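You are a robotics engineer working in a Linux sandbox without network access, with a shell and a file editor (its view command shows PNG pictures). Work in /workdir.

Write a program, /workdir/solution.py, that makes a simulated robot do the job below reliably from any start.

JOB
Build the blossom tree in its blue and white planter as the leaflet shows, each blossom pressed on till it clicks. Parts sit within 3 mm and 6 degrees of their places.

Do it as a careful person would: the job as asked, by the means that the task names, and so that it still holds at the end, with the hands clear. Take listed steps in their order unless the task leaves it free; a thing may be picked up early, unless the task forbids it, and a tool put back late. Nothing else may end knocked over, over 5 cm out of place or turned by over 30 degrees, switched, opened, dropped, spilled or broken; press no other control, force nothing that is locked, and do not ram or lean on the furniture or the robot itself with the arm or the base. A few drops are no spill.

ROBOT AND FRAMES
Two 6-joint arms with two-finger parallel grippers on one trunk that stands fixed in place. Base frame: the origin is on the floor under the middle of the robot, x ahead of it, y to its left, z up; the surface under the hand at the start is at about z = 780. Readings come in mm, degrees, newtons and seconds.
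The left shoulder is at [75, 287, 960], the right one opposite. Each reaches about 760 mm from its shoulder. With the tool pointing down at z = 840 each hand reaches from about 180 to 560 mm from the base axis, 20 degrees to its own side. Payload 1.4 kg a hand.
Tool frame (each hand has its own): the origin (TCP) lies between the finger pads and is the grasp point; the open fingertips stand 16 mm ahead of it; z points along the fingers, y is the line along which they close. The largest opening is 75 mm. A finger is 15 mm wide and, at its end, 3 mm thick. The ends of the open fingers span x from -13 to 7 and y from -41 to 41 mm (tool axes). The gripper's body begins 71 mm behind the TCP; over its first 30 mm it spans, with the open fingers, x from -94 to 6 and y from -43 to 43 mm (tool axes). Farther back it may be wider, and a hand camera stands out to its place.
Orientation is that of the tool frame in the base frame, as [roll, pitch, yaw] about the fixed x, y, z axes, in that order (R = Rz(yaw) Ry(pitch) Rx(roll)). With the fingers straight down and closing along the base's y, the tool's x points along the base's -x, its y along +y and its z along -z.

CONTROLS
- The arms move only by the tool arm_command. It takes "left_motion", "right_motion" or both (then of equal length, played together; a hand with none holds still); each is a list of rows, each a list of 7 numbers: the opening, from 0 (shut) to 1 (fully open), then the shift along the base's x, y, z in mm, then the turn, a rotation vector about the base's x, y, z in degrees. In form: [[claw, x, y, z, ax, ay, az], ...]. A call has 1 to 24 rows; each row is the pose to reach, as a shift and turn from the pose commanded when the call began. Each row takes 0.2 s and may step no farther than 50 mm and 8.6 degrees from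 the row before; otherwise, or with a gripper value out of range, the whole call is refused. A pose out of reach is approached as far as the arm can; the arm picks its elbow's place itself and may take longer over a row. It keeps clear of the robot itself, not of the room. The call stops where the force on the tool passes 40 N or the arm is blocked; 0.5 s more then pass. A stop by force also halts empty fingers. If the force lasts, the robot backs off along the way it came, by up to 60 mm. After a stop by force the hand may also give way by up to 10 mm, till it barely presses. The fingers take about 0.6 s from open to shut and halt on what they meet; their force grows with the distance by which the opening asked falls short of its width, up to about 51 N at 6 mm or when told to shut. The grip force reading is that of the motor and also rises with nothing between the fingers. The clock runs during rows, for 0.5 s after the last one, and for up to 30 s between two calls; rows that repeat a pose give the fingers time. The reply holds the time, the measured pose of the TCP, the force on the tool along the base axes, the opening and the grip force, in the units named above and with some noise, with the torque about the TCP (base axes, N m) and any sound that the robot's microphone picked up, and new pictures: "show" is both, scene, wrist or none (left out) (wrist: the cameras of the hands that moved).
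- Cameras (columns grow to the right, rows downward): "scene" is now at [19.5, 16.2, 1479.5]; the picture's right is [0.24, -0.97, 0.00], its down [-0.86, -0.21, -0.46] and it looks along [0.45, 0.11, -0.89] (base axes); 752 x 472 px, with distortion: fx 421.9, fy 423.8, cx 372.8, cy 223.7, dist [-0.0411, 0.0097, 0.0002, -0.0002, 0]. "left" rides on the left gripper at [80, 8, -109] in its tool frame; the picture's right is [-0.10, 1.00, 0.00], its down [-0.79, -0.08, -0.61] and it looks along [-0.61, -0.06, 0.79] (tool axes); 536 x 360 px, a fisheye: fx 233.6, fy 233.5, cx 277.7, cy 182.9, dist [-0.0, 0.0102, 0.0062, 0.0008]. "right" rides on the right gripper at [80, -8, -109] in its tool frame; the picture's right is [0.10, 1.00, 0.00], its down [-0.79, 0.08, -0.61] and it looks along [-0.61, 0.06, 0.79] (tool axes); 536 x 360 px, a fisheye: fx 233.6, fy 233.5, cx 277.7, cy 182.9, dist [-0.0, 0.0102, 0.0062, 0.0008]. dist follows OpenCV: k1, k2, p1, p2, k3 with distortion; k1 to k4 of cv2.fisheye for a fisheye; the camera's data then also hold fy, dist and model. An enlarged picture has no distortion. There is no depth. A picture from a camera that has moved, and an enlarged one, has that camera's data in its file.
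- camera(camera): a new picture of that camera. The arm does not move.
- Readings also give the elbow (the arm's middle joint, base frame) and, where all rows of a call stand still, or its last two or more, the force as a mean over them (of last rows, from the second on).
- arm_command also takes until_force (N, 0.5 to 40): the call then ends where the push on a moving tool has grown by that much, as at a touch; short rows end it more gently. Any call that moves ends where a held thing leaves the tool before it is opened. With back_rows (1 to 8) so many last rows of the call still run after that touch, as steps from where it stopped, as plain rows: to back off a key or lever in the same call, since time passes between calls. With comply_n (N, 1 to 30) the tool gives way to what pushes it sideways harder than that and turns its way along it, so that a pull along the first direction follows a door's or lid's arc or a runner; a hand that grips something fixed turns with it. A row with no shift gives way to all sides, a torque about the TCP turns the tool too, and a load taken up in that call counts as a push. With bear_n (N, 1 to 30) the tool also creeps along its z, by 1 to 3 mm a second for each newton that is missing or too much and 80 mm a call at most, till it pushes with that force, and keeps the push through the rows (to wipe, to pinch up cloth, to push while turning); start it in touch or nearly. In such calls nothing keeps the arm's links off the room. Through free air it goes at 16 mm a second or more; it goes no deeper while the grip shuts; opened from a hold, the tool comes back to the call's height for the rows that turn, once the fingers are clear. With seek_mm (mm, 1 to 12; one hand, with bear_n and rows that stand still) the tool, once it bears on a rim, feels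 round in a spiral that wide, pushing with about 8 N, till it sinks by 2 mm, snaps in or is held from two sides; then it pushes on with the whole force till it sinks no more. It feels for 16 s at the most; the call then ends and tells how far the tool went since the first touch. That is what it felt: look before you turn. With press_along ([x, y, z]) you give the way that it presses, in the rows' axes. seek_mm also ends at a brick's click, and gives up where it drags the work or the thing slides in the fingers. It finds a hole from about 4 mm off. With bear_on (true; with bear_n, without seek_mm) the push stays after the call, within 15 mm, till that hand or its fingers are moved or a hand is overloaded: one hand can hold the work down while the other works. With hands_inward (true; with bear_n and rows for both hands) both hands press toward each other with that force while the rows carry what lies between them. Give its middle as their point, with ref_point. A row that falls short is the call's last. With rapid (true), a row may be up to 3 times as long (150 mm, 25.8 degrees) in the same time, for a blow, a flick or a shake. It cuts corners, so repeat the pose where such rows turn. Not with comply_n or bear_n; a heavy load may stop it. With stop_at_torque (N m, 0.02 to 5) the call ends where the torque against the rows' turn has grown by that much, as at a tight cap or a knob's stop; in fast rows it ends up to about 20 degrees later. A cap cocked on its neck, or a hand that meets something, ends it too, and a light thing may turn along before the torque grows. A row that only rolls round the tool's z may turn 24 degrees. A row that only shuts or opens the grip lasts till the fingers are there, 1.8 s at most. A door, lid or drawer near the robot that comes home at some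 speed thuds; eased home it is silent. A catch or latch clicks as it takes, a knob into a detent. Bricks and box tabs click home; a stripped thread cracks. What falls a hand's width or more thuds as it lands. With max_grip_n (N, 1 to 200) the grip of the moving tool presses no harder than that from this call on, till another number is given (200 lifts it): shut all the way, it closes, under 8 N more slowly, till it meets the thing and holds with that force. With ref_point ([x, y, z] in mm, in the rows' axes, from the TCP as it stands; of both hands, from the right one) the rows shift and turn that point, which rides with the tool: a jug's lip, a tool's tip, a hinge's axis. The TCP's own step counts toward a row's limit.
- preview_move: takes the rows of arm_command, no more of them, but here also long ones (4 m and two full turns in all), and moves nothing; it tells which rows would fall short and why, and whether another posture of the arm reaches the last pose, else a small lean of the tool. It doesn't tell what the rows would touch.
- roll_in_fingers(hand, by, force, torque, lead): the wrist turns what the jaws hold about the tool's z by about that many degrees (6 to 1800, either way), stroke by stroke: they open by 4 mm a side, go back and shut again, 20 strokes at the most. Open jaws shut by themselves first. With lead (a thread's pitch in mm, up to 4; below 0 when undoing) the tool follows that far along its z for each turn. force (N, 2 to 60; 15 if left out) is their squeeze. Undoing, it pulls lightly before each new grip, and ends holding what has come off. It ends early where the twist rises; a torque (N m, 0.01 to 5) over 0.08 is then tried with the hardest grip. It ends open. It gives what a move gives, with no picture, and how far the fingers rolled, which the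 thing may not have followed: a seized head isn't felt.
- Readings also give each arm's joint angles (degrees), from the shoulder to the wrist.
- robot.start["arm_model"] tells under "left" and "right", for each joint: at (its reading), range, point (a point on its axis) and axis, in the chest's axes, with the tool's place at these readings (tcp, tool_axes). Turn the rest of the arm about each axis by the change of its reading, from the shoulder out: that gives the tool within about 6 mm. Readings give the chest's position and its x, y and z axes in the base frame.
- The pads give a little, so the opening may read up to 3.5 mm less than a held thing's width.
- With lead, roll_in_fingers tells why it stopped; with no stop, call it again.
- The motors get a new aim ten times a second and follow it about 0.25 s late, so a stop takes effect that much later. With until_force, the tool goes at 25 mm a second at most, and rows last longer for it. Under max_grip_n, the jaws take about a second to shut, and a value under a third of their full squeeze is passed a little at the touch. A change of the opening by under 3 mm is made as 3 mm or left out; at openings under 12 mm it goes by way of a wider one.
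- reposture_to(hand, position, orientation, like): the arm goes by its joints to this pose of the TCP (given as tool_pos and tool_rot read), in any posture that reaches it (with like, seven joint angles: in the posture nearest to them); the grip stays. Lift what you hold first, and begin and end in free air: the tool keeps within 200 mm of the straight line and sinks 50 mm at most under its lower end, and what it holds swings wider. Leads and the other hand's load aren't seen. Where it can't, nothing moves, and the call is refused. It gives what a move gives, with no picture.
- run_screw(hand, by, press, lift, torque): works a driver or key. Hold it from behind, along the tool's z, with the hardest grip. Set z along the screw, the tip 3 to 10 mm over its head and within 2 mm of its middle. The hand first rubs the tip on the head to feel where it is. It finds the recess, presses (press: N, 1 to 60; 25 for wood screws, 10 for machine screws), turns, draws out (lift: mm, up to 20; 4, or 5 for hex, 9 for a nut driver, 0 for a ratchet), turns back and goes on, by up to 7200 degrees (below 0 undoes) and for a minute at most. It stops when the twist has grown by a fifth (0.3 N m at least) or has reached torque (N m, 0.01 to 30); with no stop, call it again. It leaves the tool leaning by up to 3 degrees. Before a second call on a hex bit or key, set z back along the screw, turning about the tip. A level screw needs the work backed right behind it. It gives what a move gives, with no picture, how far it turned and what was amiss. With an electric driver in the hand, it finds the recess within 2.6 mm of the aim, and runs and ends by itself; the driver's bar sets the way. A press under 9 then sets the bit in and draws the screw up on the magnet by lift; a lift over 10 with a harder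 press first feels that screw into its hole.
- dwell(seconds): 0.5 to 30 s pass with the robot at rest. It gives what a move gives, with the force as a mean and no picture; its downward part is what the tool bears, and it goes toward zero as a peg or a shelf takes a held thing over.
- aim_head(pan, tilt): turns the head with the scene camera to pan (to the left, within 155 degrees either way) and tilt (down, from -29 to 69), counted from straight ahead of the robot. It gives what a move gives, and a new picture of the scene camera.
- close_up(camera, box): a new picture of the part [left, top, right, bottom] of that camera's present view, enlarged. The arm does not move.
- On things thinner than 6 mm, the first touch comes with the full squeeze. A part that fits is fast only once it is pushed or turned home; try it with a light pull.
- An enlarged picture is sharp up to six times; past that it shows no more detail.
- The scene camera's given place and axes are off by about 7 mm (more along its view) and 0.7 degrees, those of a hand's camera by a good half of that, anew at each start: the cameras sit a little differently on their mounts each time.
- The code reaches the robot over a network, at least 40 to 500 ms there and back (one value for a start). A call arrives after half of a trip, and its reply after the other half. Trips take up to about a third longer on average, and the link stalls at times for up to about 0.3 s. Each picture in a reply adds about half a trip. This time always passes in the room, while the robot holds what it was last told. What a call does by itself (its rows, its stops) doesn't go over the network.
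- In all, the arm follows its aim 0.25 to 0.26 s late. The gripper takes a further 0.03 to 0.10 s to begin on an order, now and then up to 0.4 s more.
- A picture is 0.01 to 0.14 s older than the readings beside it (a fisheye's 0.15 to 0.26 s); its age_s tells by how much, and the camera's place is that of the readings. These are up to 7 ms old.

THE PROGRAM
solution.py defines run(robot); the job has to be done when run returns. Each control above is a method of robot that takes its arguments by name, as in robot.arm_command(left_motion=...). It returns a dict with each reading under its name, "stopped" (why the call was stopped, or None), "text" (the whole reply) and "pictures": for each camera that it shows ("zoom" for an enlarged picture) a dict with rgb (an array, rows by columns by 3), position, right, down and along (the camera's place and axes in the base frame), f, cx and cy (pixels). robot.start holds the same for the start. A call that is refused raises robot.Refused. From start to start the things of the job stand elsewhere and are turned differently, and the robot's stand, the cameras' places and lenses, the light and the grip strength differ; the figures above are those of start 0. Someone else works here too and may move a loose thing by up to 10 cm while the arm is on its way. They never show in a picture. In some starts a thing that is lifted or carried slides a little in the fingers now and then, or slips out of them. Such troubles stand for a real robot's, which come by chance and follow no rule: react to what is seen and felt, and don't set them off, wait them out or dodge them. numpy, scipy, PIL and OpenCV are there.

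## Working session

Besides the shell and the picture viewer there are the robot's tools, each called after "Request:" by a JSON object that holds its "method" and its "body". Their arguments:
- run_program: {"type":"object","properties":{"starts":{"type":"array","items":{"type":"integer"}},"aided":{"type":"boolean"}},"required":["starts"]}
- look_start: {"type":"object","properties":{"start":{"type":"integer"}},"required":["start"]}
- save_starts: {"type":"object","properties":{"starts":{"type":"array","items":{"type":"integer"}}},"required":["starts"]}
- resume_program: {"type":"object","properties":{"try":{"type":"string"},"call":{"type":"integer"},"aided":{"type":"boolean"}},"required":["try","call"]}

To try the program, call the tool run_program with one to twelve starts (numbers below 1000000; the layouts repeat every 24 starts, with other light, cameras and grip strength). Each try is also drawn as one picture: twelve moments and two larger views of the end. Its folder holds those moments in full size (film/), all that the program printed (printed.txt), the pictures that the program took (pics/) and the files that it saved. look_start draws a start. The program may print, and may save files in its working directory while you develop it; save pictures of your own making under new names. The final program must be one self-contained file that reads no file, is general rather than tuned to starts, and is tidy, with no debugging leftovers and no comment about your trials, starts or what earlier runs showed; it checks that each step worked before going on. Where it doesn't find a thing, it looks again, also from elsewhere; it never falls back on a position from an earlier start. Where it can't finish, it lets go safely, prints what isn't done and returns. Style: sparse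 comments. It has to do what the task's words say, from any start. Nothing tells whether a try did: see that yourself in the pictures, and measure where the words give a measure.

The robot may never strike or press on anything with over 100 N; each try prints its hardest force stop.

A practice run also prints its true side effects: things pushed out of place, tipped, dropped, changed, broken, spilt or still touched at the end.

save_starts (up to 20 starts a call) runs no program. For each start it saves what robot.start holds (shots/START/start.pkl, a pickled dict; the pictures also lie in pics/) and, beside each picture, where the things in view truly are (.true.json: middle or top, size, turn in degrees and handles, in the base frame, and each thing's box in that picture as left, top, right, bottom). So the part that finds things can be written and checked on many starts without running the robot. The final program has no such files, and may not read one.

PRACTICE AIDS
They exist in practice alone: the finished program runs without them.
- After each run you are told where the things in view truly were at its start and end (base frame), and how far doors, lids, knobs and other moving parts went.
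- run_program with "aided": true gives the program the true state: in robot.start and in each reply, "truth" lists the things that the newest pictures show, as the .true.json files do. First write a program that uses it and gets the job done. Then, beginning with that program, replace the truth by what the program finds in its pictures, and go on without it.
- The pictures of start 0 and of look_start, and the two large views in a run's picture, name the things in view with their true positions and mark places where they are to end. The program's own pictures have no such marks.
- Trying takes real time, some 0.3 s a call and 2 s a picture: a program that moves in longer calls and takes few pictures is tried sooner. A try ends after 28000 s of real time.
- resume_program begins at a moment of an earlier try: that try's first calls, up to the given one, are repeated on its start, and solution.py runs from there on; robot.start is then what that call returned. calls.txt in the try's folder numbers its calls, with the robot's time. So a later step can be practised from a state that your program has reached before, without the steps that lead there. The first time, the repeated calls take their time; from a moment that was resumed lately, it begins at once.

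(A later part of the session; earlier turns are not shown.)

```bash
cd /workdir/dev; cat src/g_plan.py
```

```text
# ---------------------------------------------------------------- choosing grips and ways

HOVER = 65.0
RETREAT = 36.0
LIFT = 18.0
GAPE = 16.0
CLUTTER = TABLE + 80
EYE = vec(80, 0, -109)


class Grip:
    """A tool pose in a part's frame, the part's width there, a cost and the opening with which the jaws come and go."""

    def __init__(self, pose, width, cost, gape=GAPE):
        self.pose, self.width, self.cost, self.opening = pose, width, cost, width + gape


def gripper_points(opening):
    return np.vstack([FINGERS[0].skin + Y * opening / 2, FINGERS[1].skin - Y * opening / 2, PALM.skin])


def grips_across(point, axis, width, spins, tilts, cost=0.0, depth=6.0, gape=GAPE):
    """Grips whose jaws close square to the axis; at tilt 0 the fingers point against it."""
    axis = unit(vec(*axis))
    grips = []
    for closing in about(axis, spins) @ square_to(axis):
        for pointing in about(closing, tilts) @ -axis:
            pose = frame(np.stack([np.cross(closing, pointing), closing, pointing], 1), point)
            grips.append(Grip(pose @ shift(2, 0, -depth), width, cost, gape))
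    return grips


def grips_on_limb(nodes, index, part, spins, tilts, cost=0.0):
    a, b = np.array(nodes[index]), np.array(nodes[index + 1])
    node = a + part * (b - a)
    return grips_across(node[:3], (b - a)[:3], 2 * node[3], spins, tilts, cost)


def grips_when_lying(shape):
    """Grips with level jaws on each limb, for each way in which the part may lie on the table."""
    stub = [(0, 0, 2, 7.5), (0, 0, 16, 7)]
    limbs = {TRUNK: [STEM, TRUNK_TWIG, *TRUNK_ARMS, [(0, 0, -26, 7), (0, 0, -6, 7)]],
             LONG: [LONG_LIMB, LONG_TWIG, stub], SHORT: [SHORT_LIMB, SHORT_TWIG, stub],
             ENVELOPE: [[(0, 0, 36, 14), (0, 0, 56, 14)], [(-9, 0, 28, 28), (9, 0, 28, 28)]]}
    grips = []
    for rest, nodes in itertools.product(ways_to_lie(shape), limbs.get(shape, [])):
        for a, b in zip(np.array(nodes), np.array(nodes)[1:]):
            node, along = (a + b) / 2, rest[:3, :3] @ unit((b - a)[:3])
            point = apply(rest, node[:3])
            flat = frame(about(UP, angle_about(UP, square_to(UP), np.cross(along, UP))), point)
            for tilt in np.arange(-60, 61, 7.5) if abs(along[2]) < 0.75 else ():
                depth = np.clip(17.5 - (point[2] - 2.5) / np.cos(np.radians(tilt)), 6, 15.5)
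                for grip in grips_across((0, 0, 0), UP, 2 * node[3], [0, 180], [tilt], 1 + depth / 10, depth):
                    grip.pose = inv(rest) @ flat @ grip.pose
                    grips.append(grip)
    return grips


def in_sight(shape, grip):
    """The area of the gripped part that the hand's camera sees past the fingers."""
    points = apply(inv(grip.pose), shape.skin[::1 + len(shape.skin) // 250])
    fingers = [Body(shift(0, side * grip.width / 2, 0), shape=finger) for side, finger in zip((1, -1), FINGERS)]
    rays = unit(points[unhidden(EYE, points, fingers)] - EYE)
    return len(np.unique(np.floor(rays * 25) @ (1, 100, 10000)))


@functools.cache
def grips_of(shape):
    """The grips on a part in which the jaws touch nothing else of it."""
    round_about, steep, square = np.arange(0, 360, 15), np.arange(-70, 71, 10), np.r_[-140:-39:10, 40:141:10]
    if shape is PLATE:
        grips = grips_across(STONE + 24 * UP, UP, 26, round_about, steep)
    elif shape is TRUNK:
        grips = [grip for index, part, cost in ((1, 0.6, 0), (2, 0.5, 0), (2, 0.75, 0), (3, 0.6, 0.1), (4, 0.45, 0.3))
                 for grip in grips_on_limb(STEM, index, part, round_about, np.arange(-90, 91, 10), cost)]
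        grips += [grip for at in SOCKETS for grip in grips_across(at - 7 * UP, UP, 15.2, [0, 90, 180, 270], steep, 1.0)]
    elif shape is ENVELOPE:
        grips = (grips_across((0, 0, 48), UP, 5, [90, 270], steep, depth=9)
                 + grips_across((0, 0, 49), UP, 28, [0, 180], np.arange(-70, 71, 5), 0.1, depth=9))
        grips += [grip for x in (-8, 8) for grip in
                  grips_across((x, 0, 50), UP, 5, [90, 270], np.arange(-70, 71, 5), 0.5, depth=10, gape=8)]
    elif shape is BLOSSOM:
        spins, tilts = np.arange(0, 360, 36), np.arange(-97.5, 98, 7.5)
        grips = (grips_across((0, 0, 15.5), UP, 31, spins, tilts, depth=9)
                 + grips_across((0, 0, 15.5), UP, 32, spins + 18, tilts[1::2], 0.4, depth=9)
                 + grips_across((0, 0, 3.5), -UP, 12.2, spins, np.arange(-45, 46, 7.5), 0.5, depth=11.5))
    else:
        places = ([(LONG_LIMB, 0, 0.4, 1.5), (LONG_LIMB, 1, 0.5, 2.2), (LONG_LIMB, 1, 0.9, 1.0)] if shape is LONG else
                  [(SHORT_LIMB, 0, 0.7, 1.5), (SHORT_LIMB, 1, 0.2, 2.2), (SHORT_TWIG, 1, 0.2, 0.8)])
        knob = (LONG_PINS if shape is LONG else SHORT_PINS)[1] - 1.5 * UP
        grips = (grips_across((0, 0, 9), UP, 14.5, round_about, steep, depth=10)
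                 + grips_across(knob, UP, 10.4, round_about, steep, 0.4, depth=9))
        grips += [grip for nodes, index, part, cost in places for grip in grips_on_limb(nodes, index, part, round_about, square, cost)]
    way_in = np.array([backed(np.eye(4), distance) for distance in (0, 10, 20, 35)])
    grips = [g for g in grips + grips_when_lying(shape) if PALM.distance(apply(inv(g.pose), shape.skin), 5) > 1
             and shape.distance(apply(g.pose, gripper_points(g.width + 6)), 5) > 1
             and shape.distance(apply(g.pose @ way_in, gripper_points(g.opening)).reshape(-1, 3), 5) > 3]
    areas = np.array([in_sight(shape, grip) for grip in grips])
    for grip, share in zip(grips, areas / np.percentile(areas, 90)):
        grip.cost += 1.5 * ramp(share, 0.55, 0.2)
    return grips


def pinches(branch, pin):
    """Grips, in the branch's frame, with one jaw on a blossom and the other under the twig that bears it."""
    grips = []
    for R in (spin(np.arange(0, 360, 15))[:, None, None, :3, :3] @ about(X, [-12, 0, 12])[:, None]
              @ about(X, 90) @ about(UP, [0, 180])).reshape(-1, 3, 3):
        lean = np.degrees(np.arcsin(abs(R[2, 2])))
        for under in (10, 12, 14, 17, 20):
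            pose, width = frame(R, pin + (22 - under) / 2 * UP) @ shift(2, 0, -10), 22 + under
            if branch.distance(apply(pose, gripper_points(width + 2)), 1) > 0:
                grips.append(Grip(pose, width, (under - 10) / 10 + lean / 30))
                break
    return grips


def strain(hand, poses, lean=0):
    """How awkward it is to hold the tool at these poses; inf where it cannot be done within the lean."""
    q = hand.exact_posture(poses)
    eased = q - np.clip(hand.overbent(q), -lean, lean)[..., None] * PITCH
    room = hand.arm.room(q)
    sight = np.degrees(np.arcsin(rotate(poses[..., :3, :3], unit(hand.camera.nominal[:3, 3]))[..., 2]))
    cost = (ramp(room, 20, 5) + 3 * ramp(room, 5, -10) + 1.5 * ramp(q[..., 2], 48, 21) + ramp(sight, 30, 0)
            + ramp(sight, 32, 100) + ((q[..., 4] - 90) / 70) ** 2 + (q[..., 5] / 200) ** 2)
    return np.where(hand.arm.room(eased) > np.where(lean, 2.5, 5), cost, np.inf)


def over_table(poses, openings):
    """Whether the gripper's corners clear the table at these poses."""
    rises = poses[..., 2, :]
    corners = [(x, openings / 2 + y, z, 0) for x, y, z in ((-1.9, 0, 16), (3.4, 0, 16), (-6, 1, 13), (7, 1, 13), (-18, 3, 0))]
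    return np.all([rises[..., 3] + rises[..., 0] * x - np.abs(rises[..., 1]) * y + rises[..., 2] * z > TABLE + margin
                   for x, y, z, margin in corners + [(-94, 46, -61, 18), (98, 21, -101, 18)]], 0)


def off_robot(points):
    """The least distance from the points to the deck that carries the arms, and to the shoulders on it."""
    x, y, z = points.reshape(-1, 3).T
    deck = np.hypot(np.maximum(x - 155, 0), np.maximum(z - 885, 0))
    shoulder = norm(np.c_[x - 75, np.abs(y) - 287, np.maximum(z - 1000, 0)]) - 60
    return min(deck.min(), shoulder.min())


def backed(pose, distance):
    return pose @ shift(0, 0, -distance)


class Seat(Body):
    """A pose on a base part, or on the table, where a part may be put, and how much less good it is than the best."""

    def __init__(self, base, local, cost=0.0):
        super().__init__(local, base)
        self.cost = cost


class Plan:
    def __init__(self, hand, grip, seat, cost):
        self.hand, self.grip, self.seat, self.cost = hand, grip, seat, cost


def cheapest_chain(cost, extra, goals, legs):
    """The least total and the (place, hold) pairs of a chain of shared holds from place 0 to one of the last places."""
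    final = np.arange(len(cost)) >= len(cost) - goals
    togo, layers = np.where(final, extra, np.inf), []
    for _ in range(legs):
        layers.append(cost + togo[:, None])
        togo = extra + np.where(final, 0, (cost + layers[-1].min(0)).min(1))
        total, togo[0] = togo[0], np.inf
    place, chain = 0, []
    while np.isfinite(total) and not final[place]:
        onward = layers.pop()
        hold = (cost[place] + onward.min(0)).argmin()
        chain += [(place, hold), (onward[:, hold].argmin(), hold)]
        place = chain[-1][0]
    return total, chain


class Planner:
    def __init__(self, rig):
        self.rig, self.failures, self.leeway = rig, [], 0

    def obstacles(self, *without):
        """The known things, but for those that ride on the given ones, and whatever may stand behind them all."""
        things = self.rig.things
        far = max((apply(t.pose, t.shape.points)[:, 0].max() for t in things if t.parent is None and t.shape is not STAND), default=600)
        return [t for t in things if not any(map(t.rides_on, without))] + [Body(shift(far + 8 + self.leeway, 0, TABLE), shape=BACKDROP)]

    def dislike(self, hand, poses):
        """A cost for tool poses near those at which this hand has failed before."""
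        offs = [(poses - pose)[..., :3, :] / (0.7, 0.7, 0.7, 15) for failed, pose in self.failures if failed is hand]
        return sum(1.2 * np.exp(-np.square(off).sum((-1, -2))) for off in offs)

    def swept(self, hand, q, opening, load=()):
        """Points of the gripper and of its load at each posture."""
        points = [apply(inv(hand.pose) @ thing.pose, thing.shape.skin) for thing in load]
        return apply(hand.reached(q), np.vstack(points + [gripper_points(opening)]))

    def clearance(self, hand, q, points, obstacles, far):
        links, far = hand.arm.links(q), min(far, off_robot(points) - 12)
        limbs = [apply(links[:, i + 1], body.shape.skin).reshape(-1, 3) for i, body in enumerate(hand.limbs)]
        points = np.vstack([points.reshape(-1, 3)] + limbs)
        for body in obstacles:
            far += body.shape.margin
            near = points[norm(points - body.middle) < body.shape.radius + max(far, 0)]
            far = body.shape.distance(apply(inv(body.pose), near), far) - body.shape.margin
        return far

    def crowding(self, hand, pose, lift, opening, obstacles):
        """How tight it is for the gripper to come to the pose and to rise from it; inf where it would touch."""
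        q = hand.posture(np.array([pose, backed(pose, 15), backed(pose, RETREAT), moved(pose, lift * UP)]))
        points = self.swept(hand, q, opening)
        fingers, palm = points[..., :-len(PALM.skin), 2].min(), points[..., -len(PALM.skin):, 2].min()
        if fingers < TABLE or palm < TABLE + 18:
            return np.inf
        free = self.clearance(hand, q, points, obstacles, 14)
        return np.inf if free < 2 else 1.5 * ramp(free, 14, 2) ** 2 + 0.4 * ramp(palm, CLUTTER, TABLE + 18) + ramp(fingers, TABLE + 3, TABLE)

    def awkwardness(self, hand, grips, seats, lift):
        """For each seat and grip, what it costs the arm to work there; inf where it cannot."""
        at = np.array([seat.pose for seat in seats])[:, None] @ np.array([grip.pose for grip in grips])
        cost = np.full(at.shape[:2], np.inf)
        place, hold = np.nonzero(over_table(at, np.array([grip.opening for grip in grips])))
        at, lean = at[place, hold], np.array([0 if seat.parent else 5 for seat in seats])[place]
        if len(at):
            cost[place, hold] = (0.5 * strain(hand, at, lean) + 0.4 * strain(hand, moved(at, lift * UP), 3 * lean)
                                 + 0.1 * strain(hand, backed(at, RETREAT), 18) + self.dislike(hand, at))
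        return cost + [grip.cost / 2 for grip in grips]

    def choose(self, part, goals, stops=()):
        """The first leg of the best way to bring the part to one of the goals, if need be by way of stops, or None."""
        rig, lift = self.rig, DEPTH[part.shape] + LIFT
        others = self.obstacles(part)
        riders = [thing for thing in rig.things if thing.rides_on(part) and thing is not part]
        stops = [seat for seat in stops if self.has_room(part, seat, others)]
        seats = [Seat(None, part.pose), *stops, *goals]
        places, holds, cost = np.array([seat.pose for seat in seats]), [], []
        for hand in rig.hands:
            grips = grips_of(part.shape) + [Grip(inv(part.local), hand.width, 0, hand.gape)] * (hand.held is part)
            holds += [(hand, grip) for grip in grips]
            cost.append(self.awkwardness(hand, grips, seats, lift))
            if isinstance(part.parent, Tool):
                cost[-1][0] = np.inf
                cost[-1][0, -1] = 0 if hand.held is part else np.inf
        cost, extra = np.hstack(cost), np.array([seat.cost for seat in seats])
        shared = np.isfinite(cost).sum(0) > 1
        cost, holds = cost[:, shared], list(itertools.compress(holds, shared))
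        checked = cost == 0
        for _ in range(4000 if holds else 0):
            total, chain = cheapest_chain(cost, extra, len(goals), 4 if stops else 1)
            if not chain:
                break
            for place, hold in chain:
                if not checked[place, hold]:
                    hand, grip = holds[hold]
                    near = others + riders if place == 0 else others
                    cost[place, hold] += self.crowding(hand, places[place] @ grip.pose, lift, grip.opening, near)
                    checked[place, hold] = True
                    break
            else:
                return Plan(*holds[chain[0][1]], seats[chain[1][0]], total)
        return None

    def ease(self, part):
        """What it costs to take the part from where it is."""
        plan = self.choose(part, [Seat(None, part.pose)])
        return plan.cost / 2 if plan else np.inf

    def has_room(self, part, seat, others):
        points = apply(seat.pose, part.shape.skin)
        if seat.parent:
            points = points[points[:, 2] > seat.pose[2, 3] + DEPTH[part.shape] + 4]
        need = 4 if seat.parent else 15
        return all(other.shape.distance(apply(inv(other.pose), points), need) >= need for other in others)

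    def pinch(self, seat):
        """The best hand and grip to squeeze a blossom onto the pin of this seat, or None."""
        branch, options, plan = seat.parent, [], None
        for grip in pinches(branch.shape, seat.local[:3, 3]):
            pose = branch.pose @ grip.pose
            options += [(grip.cost + strain(hand, pose) + 0.1 * strain(hand, backed(pose, RETREAT), 18) + self.dislike(hand, pose),
                         hand, grip) for hand in self.rig.hands]
        for cost, hand, grip in sorted(options, key=lambda option: option[0]):
            best = plan.cost if plan else np.inf
            if cost < best:
                cost += self.crowding(hand, branch.pose @ grip.pose, 0, grip.opening, self.obstacles())
            if cost < best:
                plan = Plan(hand, grip, seat, cost)
        return plan

    def insight(self, eye, hand, seat):
        """How much a camera at eye adds to the hand's own, for setting what it holds into the seat."""
        part, base, place = hand.held, seat.parent, seat.pose[:3, 3]
        scene = hand.bodies + [thing for thing in self.rig.things if thing not in (part, base) and thing.shape is not PLATE]
        rim = apply(base.pose, base.shape.skin)
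        rim = rim[(norm(rim - place) < 1.5 * part.shape.radius) & (rim[:, 2] > place[2] - 25)]
        seen = [share_seen(eye, points[::1 + len(points) // 50], scene) for points in (apply(part.pose, part.shape.skin), rim)]
        return min(seen) * norm(np.cross(unit(eye - place), unit(hand.camera.pose[:3, 3] - place)))

    def viewpoints(self, hand, seat):
        """Postures, the best first, in which the other hand sees more than the head of this hand's work at the seat."""
        spotter, place = self.rig.other(hand), seat.pose[:3, 3] + 15 * UP
        R = (about(UP, np.arange(0, 360, 20))[:, None, None] @ about(Y, np.arange(100, 171, 14))[:, None]
             @ about(UP, np.arange(0, 360, 45))).reshape(-1, 3, 3)
        poses = np.vstack([frame(R, place - R @ (20, 0, distance)) for distance in (150, 220)])
        poses = poses[spotter.arm.room(spotter.exact_posture(poses)) > 8]
        eyes = (poses @ spotter.camera.local)[:, :3, 3]
        poses, eyes = poses[eyes[:, 2] > place[2] + 45], eyes[eyes[:, 2] > place[2] + 45]
        gain = np.array([self.insight(eye, hand, seat) for eye in eyes]) - norm(eyes - place) / 1500
        least = self.insight(self.rig.head.pose[:3, 3], hand, seat)
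        obstacles = self.obstacles() + hand.bodies
        for i in np.argsort(-gain):
            q = spotter.posture(poses[i:i + 1])
            points = self.swept(spotter, q, spotter.width)
            if gain[i] > least and points[..., 2].min() > CLUTTER and self.clearance(spotter, q, points, obstacles, 50) >= 50:
                yield q[0]

    def vantages(self, place):
        """Hands and postures whose cameras look down on the place from different sides."""
        for yaw in (90, -90, 45, -45, 135, -135, 0):
            pose = frame(about(UP, yaw) @ about(Y, 180), (*place, TABLE)) @ shift(110, 0, -210)
            hand = min(self.rig.hands, key=lambda hand: strain(hand, pose))
            if strain(hand, pose) < np.inf and self.crowding(hand, pose, 0, hand.width, self.obstacles()) < 0.1:
                yield hand, hand.posture(pose)

    def room_around(self, hand):
        """The gap between the hand, with its load, and the table or the nearest thing."""
        load = [thing for thing in self.rig.things if thing.rides_on(hand.tool)]
        points = self.swept(hand, hand.q[None], hand.width, load)
        return self.clearance(hand, hand.q[None], points, self.obstacles(hand.tool), min(50, points[..., 2].min() - TABLE))

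    def route(self, hand, goal):
        """Postures that lead to the goal, clear of the known things and above the unknown ones."""
        if not np.isfinite(goal).all():
            raise Trouble(f'the {hand.side} arm cannot reach that far')
        load = [thing for thing in self.rig.things if thing.rides_on(hand.tool)]
        obstacles = self.obstacles(hand.tool) + self.rig.other(hand).bodies
        opening = max(hand.width, hand.opening)
        ends = np.array([hand.q, goal])
        places = hand.reached(ends)[:, :3, 3]
        tight = [self.clearance(hand, q[None], self.swept(hand, q[None], opening, load), obstacles, 25) for q in ends]
        chance = np.random.default_rng(0)

        def clear(a, b):
            q = np.linspace(a, b, int(np.abs(b - a).max() / 2.5) + 2)[1:]
            away = norm(hand.reached(q)[:, None, :3, 3] - places)
            need = np.minimum((0.6 * np.array(tight) + 0.1 * away).min(1), 20)
            points = self.swept(hand, q, opening, load)
            if (points[..., 2].min(1) < np.minimum(CLUTTER, TABLE + away.min(1) * 0.8)).any():
                return False
            return all(self.clearance(hand, q[i:i + 3], points[i:i + 3], obstacles, 20) >= need[i:i + 3].min()
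                       for i in range(0, len(q), 3))

        for attempt in range(150):
            rise = np.minimum(chance.uniform(0.5, 1.5, (2, 1)) * 2 * attempt, 35) * vec(0, -1, 0.2, 0.4, 0, 0)
            vias = ends + rise + chance.normal(0, min(attempt / 3, 15), (2, 6)) * (attempt > 8)
            way = [hand.q, *vias[:2 * (attempt > 0)], goal]
            if (attempt == 0 or hand.arm.room(vias).min() > 0) and all(map(clear, way, way[1:])):
                return way[1:]
        raise Trouble(f'there is no free way for the {hand.side} arm')
```

```bash
cd /workdir/dev; sed -n 1,330p src/i_job.py
```

```text
# ---------------------------------------------------------------- handling parts

def centred(part):
    """The part's pose if it stood straight in its seat, in the middle of its play."""
    if part.parent is None:
        return part.pose
    pivot = (part.shape.low[2] + DEPTH[part.shape] / 2) * UP
    return part.parent.pose @ frame(about(UP, yaw_of(part.local)), apply(part.local, pivot) - pivot)


class Worker:
    """Takes parts and puts them into seats, checking each move in the pictures."""

    def __init__(self, robot):
        self.rig = Rig(robot)
        self.belief, self.planner, self.finder = self.rig.belief, Planner(self.rig), Finder(self.rig)
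        self.lost, self.fast, self.clearings = [], [], []
        self.spotter = self.aimed = None

    def miss(self, *things):
        self.lost += [thing for thing in things if thing not in self.lost + self.fast]

    def note_click(self, part):
        """Puts a click that was heard down to this part."""
        if self.rig.snapped and part.shape is BLOSSOM and part.parent:
            self.fast.append(part)
            self.lost = [thing for thing in self.lost if thing is not part]
        self.rig.snapped = False

    def travel(self, hand, q):
        self.rig.swing(hand, *self.planner.route(hand, q))

    def park(self, hand):
        if hand is self.spotter:
            self.spotter = None
        if np.abs(hand.q - PARK).max() > 5:
            self.travel(hand, PARK)

    def jolt(self, thing, spread):
        """Allows for the thing having been moved by about the spread, as far as its seat lets it."""
        swing = min(2.0, 70 / thing.shape.radius)
        if thing.parent is None:
            lean = 0.2 if tilt_of(thing.pose) < 3 else 1
            self.belief.loosen(thing, spread * vec(1, 1, 0.2, lean, lean, swing))
        elif isinstance(thing.parent, Tool):
            self.belief.loosen(thing, spread * vec(0.7, 0.7, 0.7, 2, 2, 2))
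        else:
            self.belief.loosen(thing, min(spread, 2) * vec(0.3, 0.3, 0.5, 1.3 * swing, 1.3 * swing, swing))
            if thing.root.shape is RACK or spread > 2:
                self.jolt(thing.parent, spread)

    def watch(self, hand, point, radius, *needed, guesses=()):
        """Looks at what lies around the point. The guesses are other poses that the first needed thing may have."""
        rig = self.rig
        things = [t for t in rig.things if t.slot and norm(t.middle - point) < 1.5 * radius + t.shape.radius]
        spots = np.vstack([apply(t.pose, t.shape.skin[::8]) for t in needed])
        cameras = [hand.camera] + [self.spotter.camera] if self.spotter else [hand.camera]
        if share_seen(rig.head.pose[:3, 3], spots[norm(spots - point) < 45], hand.bodies) > (0.7 if self.spotter else 0.4):
            cameras.append(rig.head)
        views = [view for view in (rig.zoom(camera, point, radius) for camera in cameras) if view]
        for thing in things:
            self.belief.loosen(thing, [0.1] * 6 if thing.parent else [0.1, 0.1, 0.02, 0.02, 0.02, 0.1])
        first = needed[0]
        if first is hand.held:
            guesses = [frame(about(Y, angle), (0, 0, 6)) @ shift(0, 0, -6) @ first.local for angle in (-12, 12, -25, 25, -40, 40)]
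        saved, best = self.belief.save(), (-9, None, None)
        for spread, penalty, local in [(0, 0, first.local), (1.5, 0.05, first.local), (4, 0.1, first.local)] + [(2, 0.15, g) for g in guesses]:
            if best[1] and (min(best[1]) > (0.85 if spread < 2 else 0.75) or (spread == 2 and best[1][0] > 0.75)):
                break
            self.belief.restore(saved)
            first.local = local
            for thing in needed:
                self.jolt(thing, spread)
            support = self.belief.fit(views, things + ([] if hand.held else hand.fingers), rig.scene)
            support = [max((value for other, value in support.items() if other is thing
                            or (thing.shape is PLANTER and other.rides_on(thing))), default=0) for thing in needed]
            if sum(support) - penalty > best[0]:
                best = sum(support) - penalty, support, self.belief.save()
        self.belief.restore(best[2])
        missing = [thing for thing, support in zip(needed, best[1]) if support < GOOD]
        if missing:
            self.miss(*missing)
            raise Trouble(f'the {missing[0].name} is not where it was expected')

    def reach(self, plan, base, *needed):
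        """Brings the open jaws to the plan's grip on the base, looking twice on the way."""
        rig, hand, part = self.rig, plan.hand, needed[0]

        def grasp(distance=0):
            return backed((centred(base) if base is part else base.pose) @ plan.grip.pose, distance)

        def come(distance):
            rig.approach(hand, grasp(distance), grasp()[:3, 3], -15 * grasp()[:3, 2])
            return apply(inv(grasp(distance)), hand.pose[:3, 3])

        self.park(rig.other(hand))
        self.aimed, hand.opening = (hand, grasp()), min(plan.grip.opening, OPEN)
        self.travel(hand, hand.posture(grasp(HOVER if hand.arm.room(hand.posture(grasp(HOVER))) > 2 else RETREAT)))
        self.watch(hand, part.middle, part.shape.radius + 50, *needed)
        come(24)
        self.watch(hand, part.middle, part.shape.radius + 30, *needed)
        for attempt in range(8):
            miss = come(0)
            say('grasp err', miss)
            if norm(miss * (1, 1, 0.6)) < 1.3 + 0.2 * attempt:
                return
            if attempt and norm(miss) > 6:
                break
        raise Trouble(f'the {hand.side} hand does not get to the {part.name}')

    def grip(self, part, plan, force=30):
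        rig, hand = self.rig, plan.hand
        self.reach(plan, part, part)
        rig.jaws(hand, 0, max_grip_n=force)
        say('width', hand.width, plan.grip.width)
        if not max(plan.grip.width - 5.5, 1) < hand.width < plan.grip.width + 4.5:
            self.jolt(part, 3)
            raise Trouble(f'the {hand.side} hand missed the {part.name}')
        self.belief.attach(part, hand.tool)
        hand.held, hand.gape = part, plan.grip.opening - hand.width
        self.jolt(part, 1.5)

    def take(self, part, plan):
        """Grips and lifts the part. Where its peg binds and the base comes along, it is put back."""
        rig, hand, source = self.rig, plan.hand, Seat(part.parent, part.local)
        self.grip(part, plan)
        self.watch(hand, part.middle, part.shape.radius + 25, part)
        if source.parent is None and part.shape in (PLATE, BLOSSOM) and part.pose[2, 3] < TABLE + 4:
            self.clearings += [apply(part.pose, (x, 0, 0))[:2] for x in ((0, -50, 50) if part.shape is PLATE else (0,))]
        low, clear = hand.pose, DEPTH[part.shape] + LIFT
        for rise, limit in ((11, 1.15), (clear, 2.3)) if source.parent else ((clear, np.inf),):
            high = moved(low, rise * UP)
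            rig.slide(hand, high, pace=5)
            say('lifted', rise, round(high[2, 3] - hand.pose[2, 3], 1), hand.width, 'burden %.1f' % hand.burden(hand.posture(high), part.pose[:3, 3]))
            if hand.burden(hand.posture(high), part.pose[:3, 3]) > limit:
                rig.slide(hand, low, pace=4)
                if hand.pose[2, 3] < low[2, 3] + 6:
                    self.jolt(source.parent, 4)
                    self.release(hand, source)
                    raise Trouble(f'the {part.name} binds')
                rig.slide(hand, high, pace=5)
        self.jolt(part, 1)
        self.watch(hand, part.middle, part.shape.radius + 25, part)

    def release(self, hand, seat):
        rig, part = self.rig, hand.held
        self.belief.attach(part, seat.parent)
        hand.held = None
        self.note_click(part)
        rig.jaws(hand, hand.width + min(hand.gape, GAPE - 2))
        rig.slide(hand, backed(hand.pose, RETREAT))
        for thing in filter(None, (part, seat.parent)):
            self.jolt(thing, 1.5)
        self.watch(hand, part.middle, part.shape.radius + 50, part, guesses=[seat.local])
        say('left', gap(part.local, seat.local))

    def lay(self, hand, seat):
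        """Puts what the hand holds on the table."""
        part = hand.held
        self.travel(hand, hand.posture(moved(seat.pose, LIFT * UP) @ inv(part.local)))
        self.jolt(part, 0.5)
        self.watch(hand, part.middle, part.shape.radius + 25, part)
        self.rig.slide(hand, seat.pose @ inv(part.local), pace=3)
        self.release(hand, seat)

    def post_spotter(self, hand, seat):
        """Has the other hand look on where the head sees too little."""
        other = self.rig.other(hand)
        insight = self.planner.insight(self.rig.head.pose[:3, 3], hand, seat)
        say('head insight', round(insight, 2))
        if insight < 0.5:
            for q in itertools.islice(self.planner.viewpoints(hand, seat), 3):
                with contextlib.suppress(Trouble):
                    self.travel(other, q)
                    self.spotter = other
                    say('spotter', q, round(self.planner.insight(other.camera.pose[:3, 3], hand, seat), 2))
                    return

    def insert(self, hand, seat):
        """Lines the held part up over its seat, dips it in with the shoulder alone and slides it home."""
        rig, part, base = self.rig, hand.held, seat.parent
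        depth, end = DEPTH[part.shape], part.shape.low * UP
        play = 1.0 if part.shape is BLOSSOM else 0.5

        def above(height):
            return moved(seat.pose, height * seat.pose[:3, 2]) @ inv(part.local)

        def tip():
            return apply(part.pose, end)

        def miss():
            """The tip's place from the middle of the seat's mouth."""
            return apply(inv(seat.pose), tip()) - end - depth * UP

        def arc():
            """The tip's way for a degree of the shoulder."""
            return hand.arm.twists(hand.q, tip())[:3, 1]

        def landing():
            way = seat.pose[:3, :3].T @ arc()
            return (miss() - way * miss()[2] / way[2])[:2]

        def look(spread=0.0):
            self.jolt(part, spread)
            self.jolt(base, spread)
            self.watch(hand, (part.middle + seat.pose[:3, 3]) / 2, max(part.shape.radius + 25, 60), part, base)

        def hover(height):
            rig.approach(hand, moved(above(depth), arc() * height / arc()[2]), tip(), 15 * UP)

        def dip(by):
            goal = hand.q + SHOULDER * by / -arc()[2]
            rig.follow(hand, np.linspace(hand.q, goal, 6)[1:])

        def line_up():
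            for attempt in range(16):
                hover(4.5)
                limit = play + 0.03 * attempt
                a = landing()
                if attempt % 5 == 0 or (norm(landing()) < limit and 1.5 < miss()[2] < 8):
                    look()
                say('hover', a, landing(), miss()[2].round(1))
                if norm(landing()) < 1.25 * limit and 1.5 < miss()[2] < 8:
                    return

        def sink():
            for side in (0, 1, 2, 3):
                if side:
                    rig.push(hand, tip(), about(UP, 120 * side) @ unit(seat.pose[:3, 3] - tip()) * (2, 2, 0) - 2 * UP)
                rig.slide(hand, above(-1), pace=3)
                rig.relax(hand)
                look(0.5)
                say('sunk', gap(part.pose, seat.pose), hand.force)
                if miss()[2] < min(depth / 2, 4.7) - depth:
                    self.belief.assume(part, base, seat.local, [0.8, 0.8, 1, 4, 4, 4])
                    return True
            rig.slide(hand, above(depth + 8), pace=4)
            return False

        self.aimed = hand, above(0)
        self.travel(hand, hand.posture(above(depth + LIFT)))
        look(0.4)
        self.post_spotter(hand, seat)
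        hover(12)
        look()
        for _ in range(5):
            line_up()
            dip(miss()[2] + 6)
            say('PECK', miss(), hand.force)
            if rig.snapped and part.shape is BLOSSOM:
                return
            look(0.5)
            say('seen', miss(), gap(part.pose, seat.pose)[3:])
            if miss()[2] > -2.5:
                dip(-10)
            elif part.shape is BLOSSOM or sink():
                return
            look(0.5)
        raise Trouble(f'the {part.name} does not go into its place')

    def press(self, hand, forces):
        """Pushes the held blossom down, harder each time, till it clicks."""
        for force in forces:
            if not self.rig.snapped:
                self.rig.push(hand, hand.held.pose[:3, 3], -force * UP)
                say('press', force, hand.force)
        self.rig.relax(hand)

    def pinch(self, blossom, plan):
        """Squeezes the blossom and its twig together, so that the loose branch bears no load."""
        rig, hand, branch = self.rig, plan.hand, blossom.parent
        say('PINCH', hand.side, round(plan.cost, 1), plan.grip.width, plan.grip.pose[:3, 2], plan.grip.pose[:3, 0])
        self.reach(plan, branch, blossom, branch)
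        for force in (12, 20, 32):
            if not rig.snapped:
                rig.jaws(hand, 0, max_grip_n=force)
                say('squeezed', force, hand.width, hand.force)
        self.note_click(blossom)
        rig.jaws(hand, plan.grip.opening)
        rig.slide(hand, backed(hand.pose, RETREAT))
        self.jolt(blossom, 1)
        self.jolt(branch, 1)
        self.watch(hand, blossom.middle, 70, blossom, branch)
        say('left', gap(blossom.local, plan.seat.local))

    def set_down(self, hand):
        """Lets go of what the hand holds low over a free place, however it lies in the fingers."""
        rig, part = self.rig, hand.held
        others = self.planner.obstacles(part)
        hanging = max(16, apply(part.local, part.shape.points)[:, 2].max())
        for place, yaw in itertools.product(self.clearings, (0, 45, -45, 90, -90)):
            pose = frame(about(UP, yaw) @ about(Y, 180), (*place, TABLE + hanging + 4))
            if (np.isfinite(strain(hand, pose) + self.planner.crowding(hand, pose, LIFT, hand.width + GAPE, others))
                    and self.planner.has_room(part, Seat(None, pose @ part.local), others)):
                self.park(rig.other(hand))
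                self.travel(hand, hand.posture(moved(pose, LIFT * UP)))
                rig.slide(hand, pose, pace=4)
                self.let_go(hand)
                rig.slide(hand, backed(hand.pose, RETREAT))
                return
        raise Trouble(f'there is no free place for the {part.name}')

    def let_go(self, hand):
        """Opens the hand; its part is taken to be lost somewhere below."""
        part, hand.held = hand.held, None
        self.belief.attach(part, None)
        part.local = moved(part.local, (TABLE - part.middle[2]) * UP)
        self.miss(*(thing for thing in self.rig.things if thing.rides_on(part)))
        self.rig.jaws(hand, hand.width + GAPE)

    def withdraw(self, hand):
        """Gets the hand clear after a trouble, and notes if it has lost what it held."""
        rig, part = self.rig, hand.held
        if np.abs(hand.q - PARK).max() < 5 and not part:
            return
        rig.relax(hand)
        if part:
            rig.jaws(hand, 0)
        if part and hand.width < 1:
            self.let_go(hand)
        elif not part and hand.opening == 0:
            rig.jaws(hand, hand.width + GAPE)
        if self.planner.room_around(hand) < 20:
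            rig.slide(hand, moved(hand.pose, (DEPTH[part.shape] + 10) * UP) if hand.held else backed(hand.pose, RETREAT), pace=5)
        rig.anchor(hand)


# ---------------------------------------------------------------- the job
```

```bash
cd /workdir/dev; sed -n 330,660p src/i_job.py
```

```text
# ---------------------------------------------------------------- the job

class Step:
    """One part to be fitted: the parts that would do, their right seats, and seats that allow a new grip."""

    def __init__(self, name, parts, base, at, yaws=(0,), spare=()):
        self.name, self.parts, self.base = name, parts, base
        self.goals = [Seat(base, frame(about(UP, yaw), at)) for yaw in yaws]
        self.stops = [Seat(base, frame(about(UP, yaw), place), STOP_COST) for place in spare for yaw in (0, 90, 180, 270)]
        self.tries, self.part = 0, None

    def holds(self, part, slack=1.0):
        """Whether the part sits in one of the right seats."""
        if part.parent is not self.base:
            return False
        off = np.array([gap(part.local, goal.local) for goal in self.goals])
        turned = tilt_of(part.local) if part.shape is BLOSSOM else norm(off[:, 3:]).min()
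        return norm(off[0, :3] * (1, 1, 0.8)) < 2.8 * slack and turned < 7 * slack

    def close(self, part):
        """Notes that the part now rests in the nearest of the right seats."""
        goal = min(self.goals, key=lambda goal: norm(gap(part.local, goal.local)))
        self.part, part.rest = part, goal.local
        if part.shape is BLOSSOM:
            part.rest = frame(about(UP, yaw_of(part.local)), goal.local[:3, 3])


NEAREST = 245.0
STOP_COST = 2.0
STANDING_COST = {PLATE: 0, BLOSSOM: 0, ENVELOPE: 6}
TRIES = 10


class Job(Worker):
    def __init__(self, robot):
        super().__init__(robot)
        self.planter, self.rack = Body(shape=PLANTER, name='planter'), Body(shape=RACK, name='rack')
        plate, trunk, envelope, long, short = (Body(shape=shape, name=name) for shape, name in (
            (PLATE, 'moss plate'), (TRUNK, 'trunk'), (ENVELOPE, 'envelope'), (LONG, 'long branch'), (SHORT, 'short branch')))
        self.racked = [trunk, envelope, long, short]
        self.blossoms = [Body(shape=BLOSSOM, name='blossom') for _ in range(6)]
        foot, sockets = HOLE + (SOIL + MOSS + 1.3) * UP, [at + UP for at in SOCKETS]
        self.steps = [
            Step(plate.name, [plate], self.planter, (SOIL + 0.4) * UP),
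            Step(trunk.name, [trunk], self.planter, foot, spare=[foot]),
            Step(envelope.name, [envelope], self.planter, SLOT + (SOIL + MOSS - DEPTH[ENVELOPE]) * UP, (0, 180)),
            Step(long.name, [long], trunk, sockets[0], spare=sockets),
            Step(short.name, [short], trunk, sockets[1], spare=sockets[1:])]
        pins = [(long, LONG_PINS[1]), (short, SHORT_PINS[1]), (long, LONG_PINS[0]), (short, SHORT_PINS[0]),
                (trunk, TRUNK_PINS[0]), (trunk, TRUNK_PINS[1])]
        self.steps += [Step(f'blossom on the {base.name}', self.blossoms, base, at + 0.3 * UP, range(0, 360, 72))
                       for base, at in pins]
        self.stand = Body(shape=STAND, name='leaflet')
        self.miss(self.stand, self.planter, plate, *self.racked, *self.blossoms)

    def wake(self):
        """Parks the hands and checks their cameras against their fingers."""
        for hand in self.rig.hands:
            self.rig.swing(hand, hand.q - (0, 14, 0, 0, 0, 0), PARK)
            self.rig.anchor(hand)
            self.rig.look([hand.camera], hand.pose[:3, 3], 65, hand.fingers)

    def rack_seat(self, part):
        return Seat(self.rack, shift(*ON_RACK[part.shape], RACK_TOP))

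    def place_rack(self, trunk, camera):
        """The rack, and what else should stand in it, from the trunk that does."""
        pose = frame(about(UP, yaw_of(trunk.pose)), (*trunk.pose[:2, 3], TABLE + RACK_TOP))
        self.finder.settle(self.rack, pose @ inv(self.rack_seat(trunk).local))
        for part in self.racked:
            self.finder.seat(part, self.rack_seat(part))
        self.rig.things += [thing for thing in [self.rack] + self.racked if thing not in self.rig.things]
        self.found(self.rig.look([camera], apply(self.rack.pose, (10, 0, 60)), 140, self.racked))

    def found(self, support):
        self.lost = [thing for thing in self.lost if support.get(thing, 0) < GOOD]

    def seats_near(self, thing):
        """The seats in which a lost thing may well be."""
        things = self.rig.things
        seats = [seat for step in self.steps if thing in step.parts and not self.occupant(step, thing)
                 for seat in step.goals[:1] + step.stops]
        seats += [self.rack_seat(thing)] if thing in self.racked else []
        return [seat for seat in seats if thing in things and seat.parent in things and norm((seat.pose - thing.pose)[:2, 3]) < 50]

    def sight(self, camera, whole):
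        """Looks for the lost things in a camera's view: in the seats near them, then lying anywhere."""
        finder = self.finder
        for thing in list(self.lost):
            if thing in self.lost and (finder.recognise(thing, self.seats_near(thing), camera) or finder.locate(thing, camera, whole)):
                self.lost.remove(thing)
                say('FOUND', thing.name, compare(self.rig, [thing]))
                if thing.shape is TRUNK and self.rack not in self.rig.things and not thing.parent and tilt_of(thing.pose) < 15:
                    self.place_rack(thing, camera)

    def review(self, root):
        """With the hands clear, looks where the planter or the rack is and what is still on it."""
        for hand in self.rig.hands:
            self.park(hand)
        support = self.finder.track(root, self.rig.head)
        self.found(support)
        self.miss(*(thing for thing in support if support[thing] < POOR))
        say('REVIEW', root.name, [t.name for t in self.lost], *[f'\n   {s.part.name} {gap(s.part.local, s.goals[0].local)}' for s in self.steps if s.part])

    def search(self):
        """Finds lost things again: in a hand, moved with their base, or wherever the head can see."""
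        rig = self.rig
        for hand in rig.hands:
            self.park(hand)
        for hand in rig.hands:
            if (part := hand.held) in self.lost:
                try:
                    self.watch(hand, hand.pose[:3, 3], 1.5 * part.shape.radius + 30, part)
                    self.lost.remove(part)
                except Trouble:
                    self.set_down(hand)
                    self.park(hand)
        for root in (self.planter, self.rack):
            if root in rig.things and any(thing.rides_on(root) for thing in self.lost):
                self.review(root)
        for lookout in LOOKOUTS:
            if self.lost:
                self.sight(rig.head, rig.aim_head(*lookout))
        if rig.gaze != LOOKOUTS[0]:
            rig.aim_head(*LOOKOUTS[0])

    def scout(self, thing):
        """Looks with the hands' cameras for what the head does not find."""
        places = [t.middle[:2] for t in (thing, self.planter, self.rack) if t in self.rig.things] + [(420, -200), (420, 200)]
        for place in places:
            for hand, q in itertools.islice(self.planner.vantages(place), 2):
                with contextlib.suppress(Trouble):
                    self.park(self.rig.other(hand))
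                    self.travel(hand, q)
                    self.sight(hand.camera, self.rig.glance(hand.camera))
                if thing not in self.lost:
                    return
        raise Trouble(f'the {thing.name} is nowhere to be seen')

    def occupant(self, step, but=None):
        return next((part for part in step.parts if part not in (but, *self.lost) and step.holds(part, 2.5)), None)

    def done(self, step):
        return step.part in self.fast or step.part not in (None, *self.lost) and step.holds(step.part, 1.7)

    def available(self, step):
        return [part for part in step.parts if part not in self.lost + self.fast]

    def free_places(self):
        """Where things have been taken from the table, and the bare strip from there to the rack."""
        if not self.clearings or self.rack not in self.rig.things:
            return self.clearings
        first, last = self.clearings[0], apply(self.rack.pose, (0, -90, 0))[:2]
        return self.clearings[:5] + [(x, y) for x in np.arange(NEAREST, self.planter.middle[0] + 30, 55)
                                     for y in np.arange(max(first[1], self.planter.middle[1] - 30), last[1], 55)]

    def table_stops(self, part, places):
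        rests = [(rest, 0.5) for rest in ways_to_lie(part.shape)[:1 if part.shape is BLOSSOM else 2] if part.shape is not PLATE]
        if part.shape in STANDING_COST:
            rests.append((np.eye(4), STANDING_COST[part.shape]))
        if part.parent is None and tilt_of(part.pose) > 20:
            rests.append((frame(part.pose[:3, :3], -(part.shape.points @ part.pose[2, :3]).min() * UP), 0.5))
        if part.shape is BLOSSOM and tilt_of(part.pose) > 120:
            rests += [(frame(about(Y, -tilt), (0, 0, 17 + fall)), tilt / 30 + fall / 4) for tilt in (80, 95) for fall in (0, 10, 25)]
        return [Seat(None, frame(about(UP, yaw), (*place, TABLE)) @ moved(rest, -apply(rest, part.shape.middle) * (1, 1, 0)), STOP_COST + cost)
                for place in places for rest, cost in rests for yaw in range(0, 360, 30)]

    def choose(self, step):
        """The part to take for the step, and the plan for it."""
        loose = self.available(step)
        loose = [part for part in loose if isinstance(part.parent, Tool) or part.parent is step.base] or loose
        best = None
        for by_stops, leeway in ((False, 0), (True, 0), (True, 60)):
            if best and (best[1].cost < 4.5 or leeway):
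                break
            self.planner.leeway = leeway
            for part in loose:
                places = self.free_places() + [part.middle[:2]] * (part.parent is None)
                plan = self.planner.choose(part, step.goals, step.stops + self.table_stops(part, places) if by_stops else ())
                if plan and (best is None or plan.cost < best[1].cost):
                    best = part, plan
        if best is None:
            for hand in self.rig.hands:
                if hand.held:
                    self.set_down(hand)
            raise Trouble(f'there is no way to grip the {step.parts[0].name}')
        return best

    def hemmed_in(self):
        """The loose blossoms that will be hard to take once the tree stands."""
        things, ghosts = self.rig.things, {self.planter: self.planter}
        loose = [blossom for blossom in self.blossoms if blossom in things and blossom.parent is None]
        for step in self.steps:
            ghosts[step if len(step.parts) > 1 else step.parts[0]] = Body(step.goals[0].local, ghosts[step.base], step.parts[0].shape)
        self.rig.things = things + list(ghosts.values())
        ease = [self.planner.ease(blossom) for blossom in loose]
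        self.rig.things = things
        return [blossom for blossom, cost in zip(loose, ease) if cost > 0.9 and self.planner.ease(blossom) < cost - 0.4]

    def put_aside(self, part):
        others = self.planner.obstacles(part)
        places = [seat for seat in self.table_stops(part, self.free_places()) if self.planner.has_room(part, seat, others)]
        plan = places and self.planner.choose(part, places)
        holder = next((hand for hand in self.rig.hands if hand.held is part), None)
        say('ASIDE', part.middle, plan and (plan.hand.side, round(plan.cost, 1)))
        if plan:
            if not holder:
                self.take(part, plan)
            self.lay(plan.hand, plan.seat)
        elif holder:
            self.set_down(holder)

    def pinch_plan(self, step):
        return step.base.shape is not TRUNK and self.planner.pinch(step.goals[0])

    def press_forces(self, step):
        return (6, 10, 15, 21, 28) if step.base.shape is TRUNK else (5, 8, 11, 15, 20)

    def bring(self, step):
        """Carries a part to the step's seat, or to a stop on the way where it can be gripped anew."""
        rig, (part, plan) = self.rig, self.choose(step)
        hand, seat, rig.snapped = plan.hand, plan.seat, False
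        say('PLAN', part.name, hand.side, round(plan.cost, 1), round(plan.grip.width, 1), plan.grip.pose[:3, 3], plan.grip.pose[:3, 2], 'goal' if seat in step.goals else 'STOP')
        if hand.held is not part:
            self.take(part, plan)
        if seat.parent is None:
            return self.lay(hand, seat)
        try:
            self.insert(hand, seat)
            if part.shape is BLOSSOM:
                self.press(hand, (2.5,) if self.pinch_plan(step) else self.press_forces(step))
        except Trouble:
            if not (rig.snapped and part.shape is BLOSSOM):
                raise
        self.release(hand, seat)

    def click(self, step, blossom):
        """Presses home a blossom that sits loose on its pin."""
        seat = Seat(step.base, blossom.local)
        if step.tries < TRIES - 3 and (plan := self.pinch_plan(step)):
            self.pinch(blossom, plan)
        elif plan := self.planner.choose(blossom, [seat]):
            self.grip(blossom, plan)
            with contextlib.suppress(Trouble):
                self.press(plan.hand, self.press_forces(step))
            self.release(plan.hand, seat)
        if blossom not in self.fast:
            raise Trouble(f'the {step.name} does not click')

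    def advance(self, step):
        """Brings the step one move nearer to its end."""
        rig, step.part = self.rig, None
        for hand in rig.hands:
            if hand.held not in (None, *step.parts):
                return self.put_aside(hand.held)
        part = self.occupant(step)
        if step.base in self.lost or not (part or self.available(step)):
            return self.scout(next((thing for thing in self.lost if thing in (step.base, *step.parts)), step.parts[0]))
        if part and part.shape is not BLOSSOM and not step.holds(part):
            self.jolt(part, 2)
            self.review(self.planter)
        if part and part.shape is BLOSSOM:
            self.note_click(part)
            if part not in self.fast:
                self.click(step, part)
            step.close(part)
            self.belief.assume(part, step.base, part.rest, [0.3, 0.3, 0.3, 1, 1, 5])
        elif part and step.holds(part):
            step.close(part)
            if part.shape is TRUNK:
                self.fast.append(self.steps[0].part)
        else:
            self.bring(step)

    def attempt(self, action, *arguments):
        """Finds what was lost, then acts; after a trouble the hands get clear and will shun that pose."""
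        mark(self)
        self.aimed = None
        try:
            if self.lost:
                self.search()
            action(*arguments)
        except Trouble as trouble:
            say('TROUBLE', trouble)
            self.planner.failures += [self.aimed] if self.aimed else []
            for hand in self.rig.hands:
                with contextlib.suppress(Trouble):
                    self.withdraw(hand)

    def undone(self):
        return [step for step in self.steps if not self.done(step)]

    def build(self):
        """Does the first undone step over and over, and reviews the tree whenever it seems complete."""
        while self.undone():
            step = self.undone()[0]
            if step.tries == TRIES:
                return
            if step is self.steps[1] and not step.tries:
                for blossom in self.hemmed_in():
                    self.attempt(self.put_aside, blossom)
            step.tries += 1
            self.attempt(self.advance, step)
            if not self.undone():
                self.attempt(self.review, self.planter)

    def finish(self):
        """Puts down whatever is still held and parks the hands."""
        for hand in self.rig.hands:
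            with contextlib.suppress(Trouble):
                if hand.held:
                    self.set_down(hand)
                self.park(hand)


def run(robot):
    job = Job(robot)
    with contextlib.suppress(Trouble):
        job.wake()
    job.build()
    job.finish()
    undone = [step.name for step in job.undone()]
    print('Not done: ' + ', '.join(undone) if undone else 'The blossom tree is built.')
```

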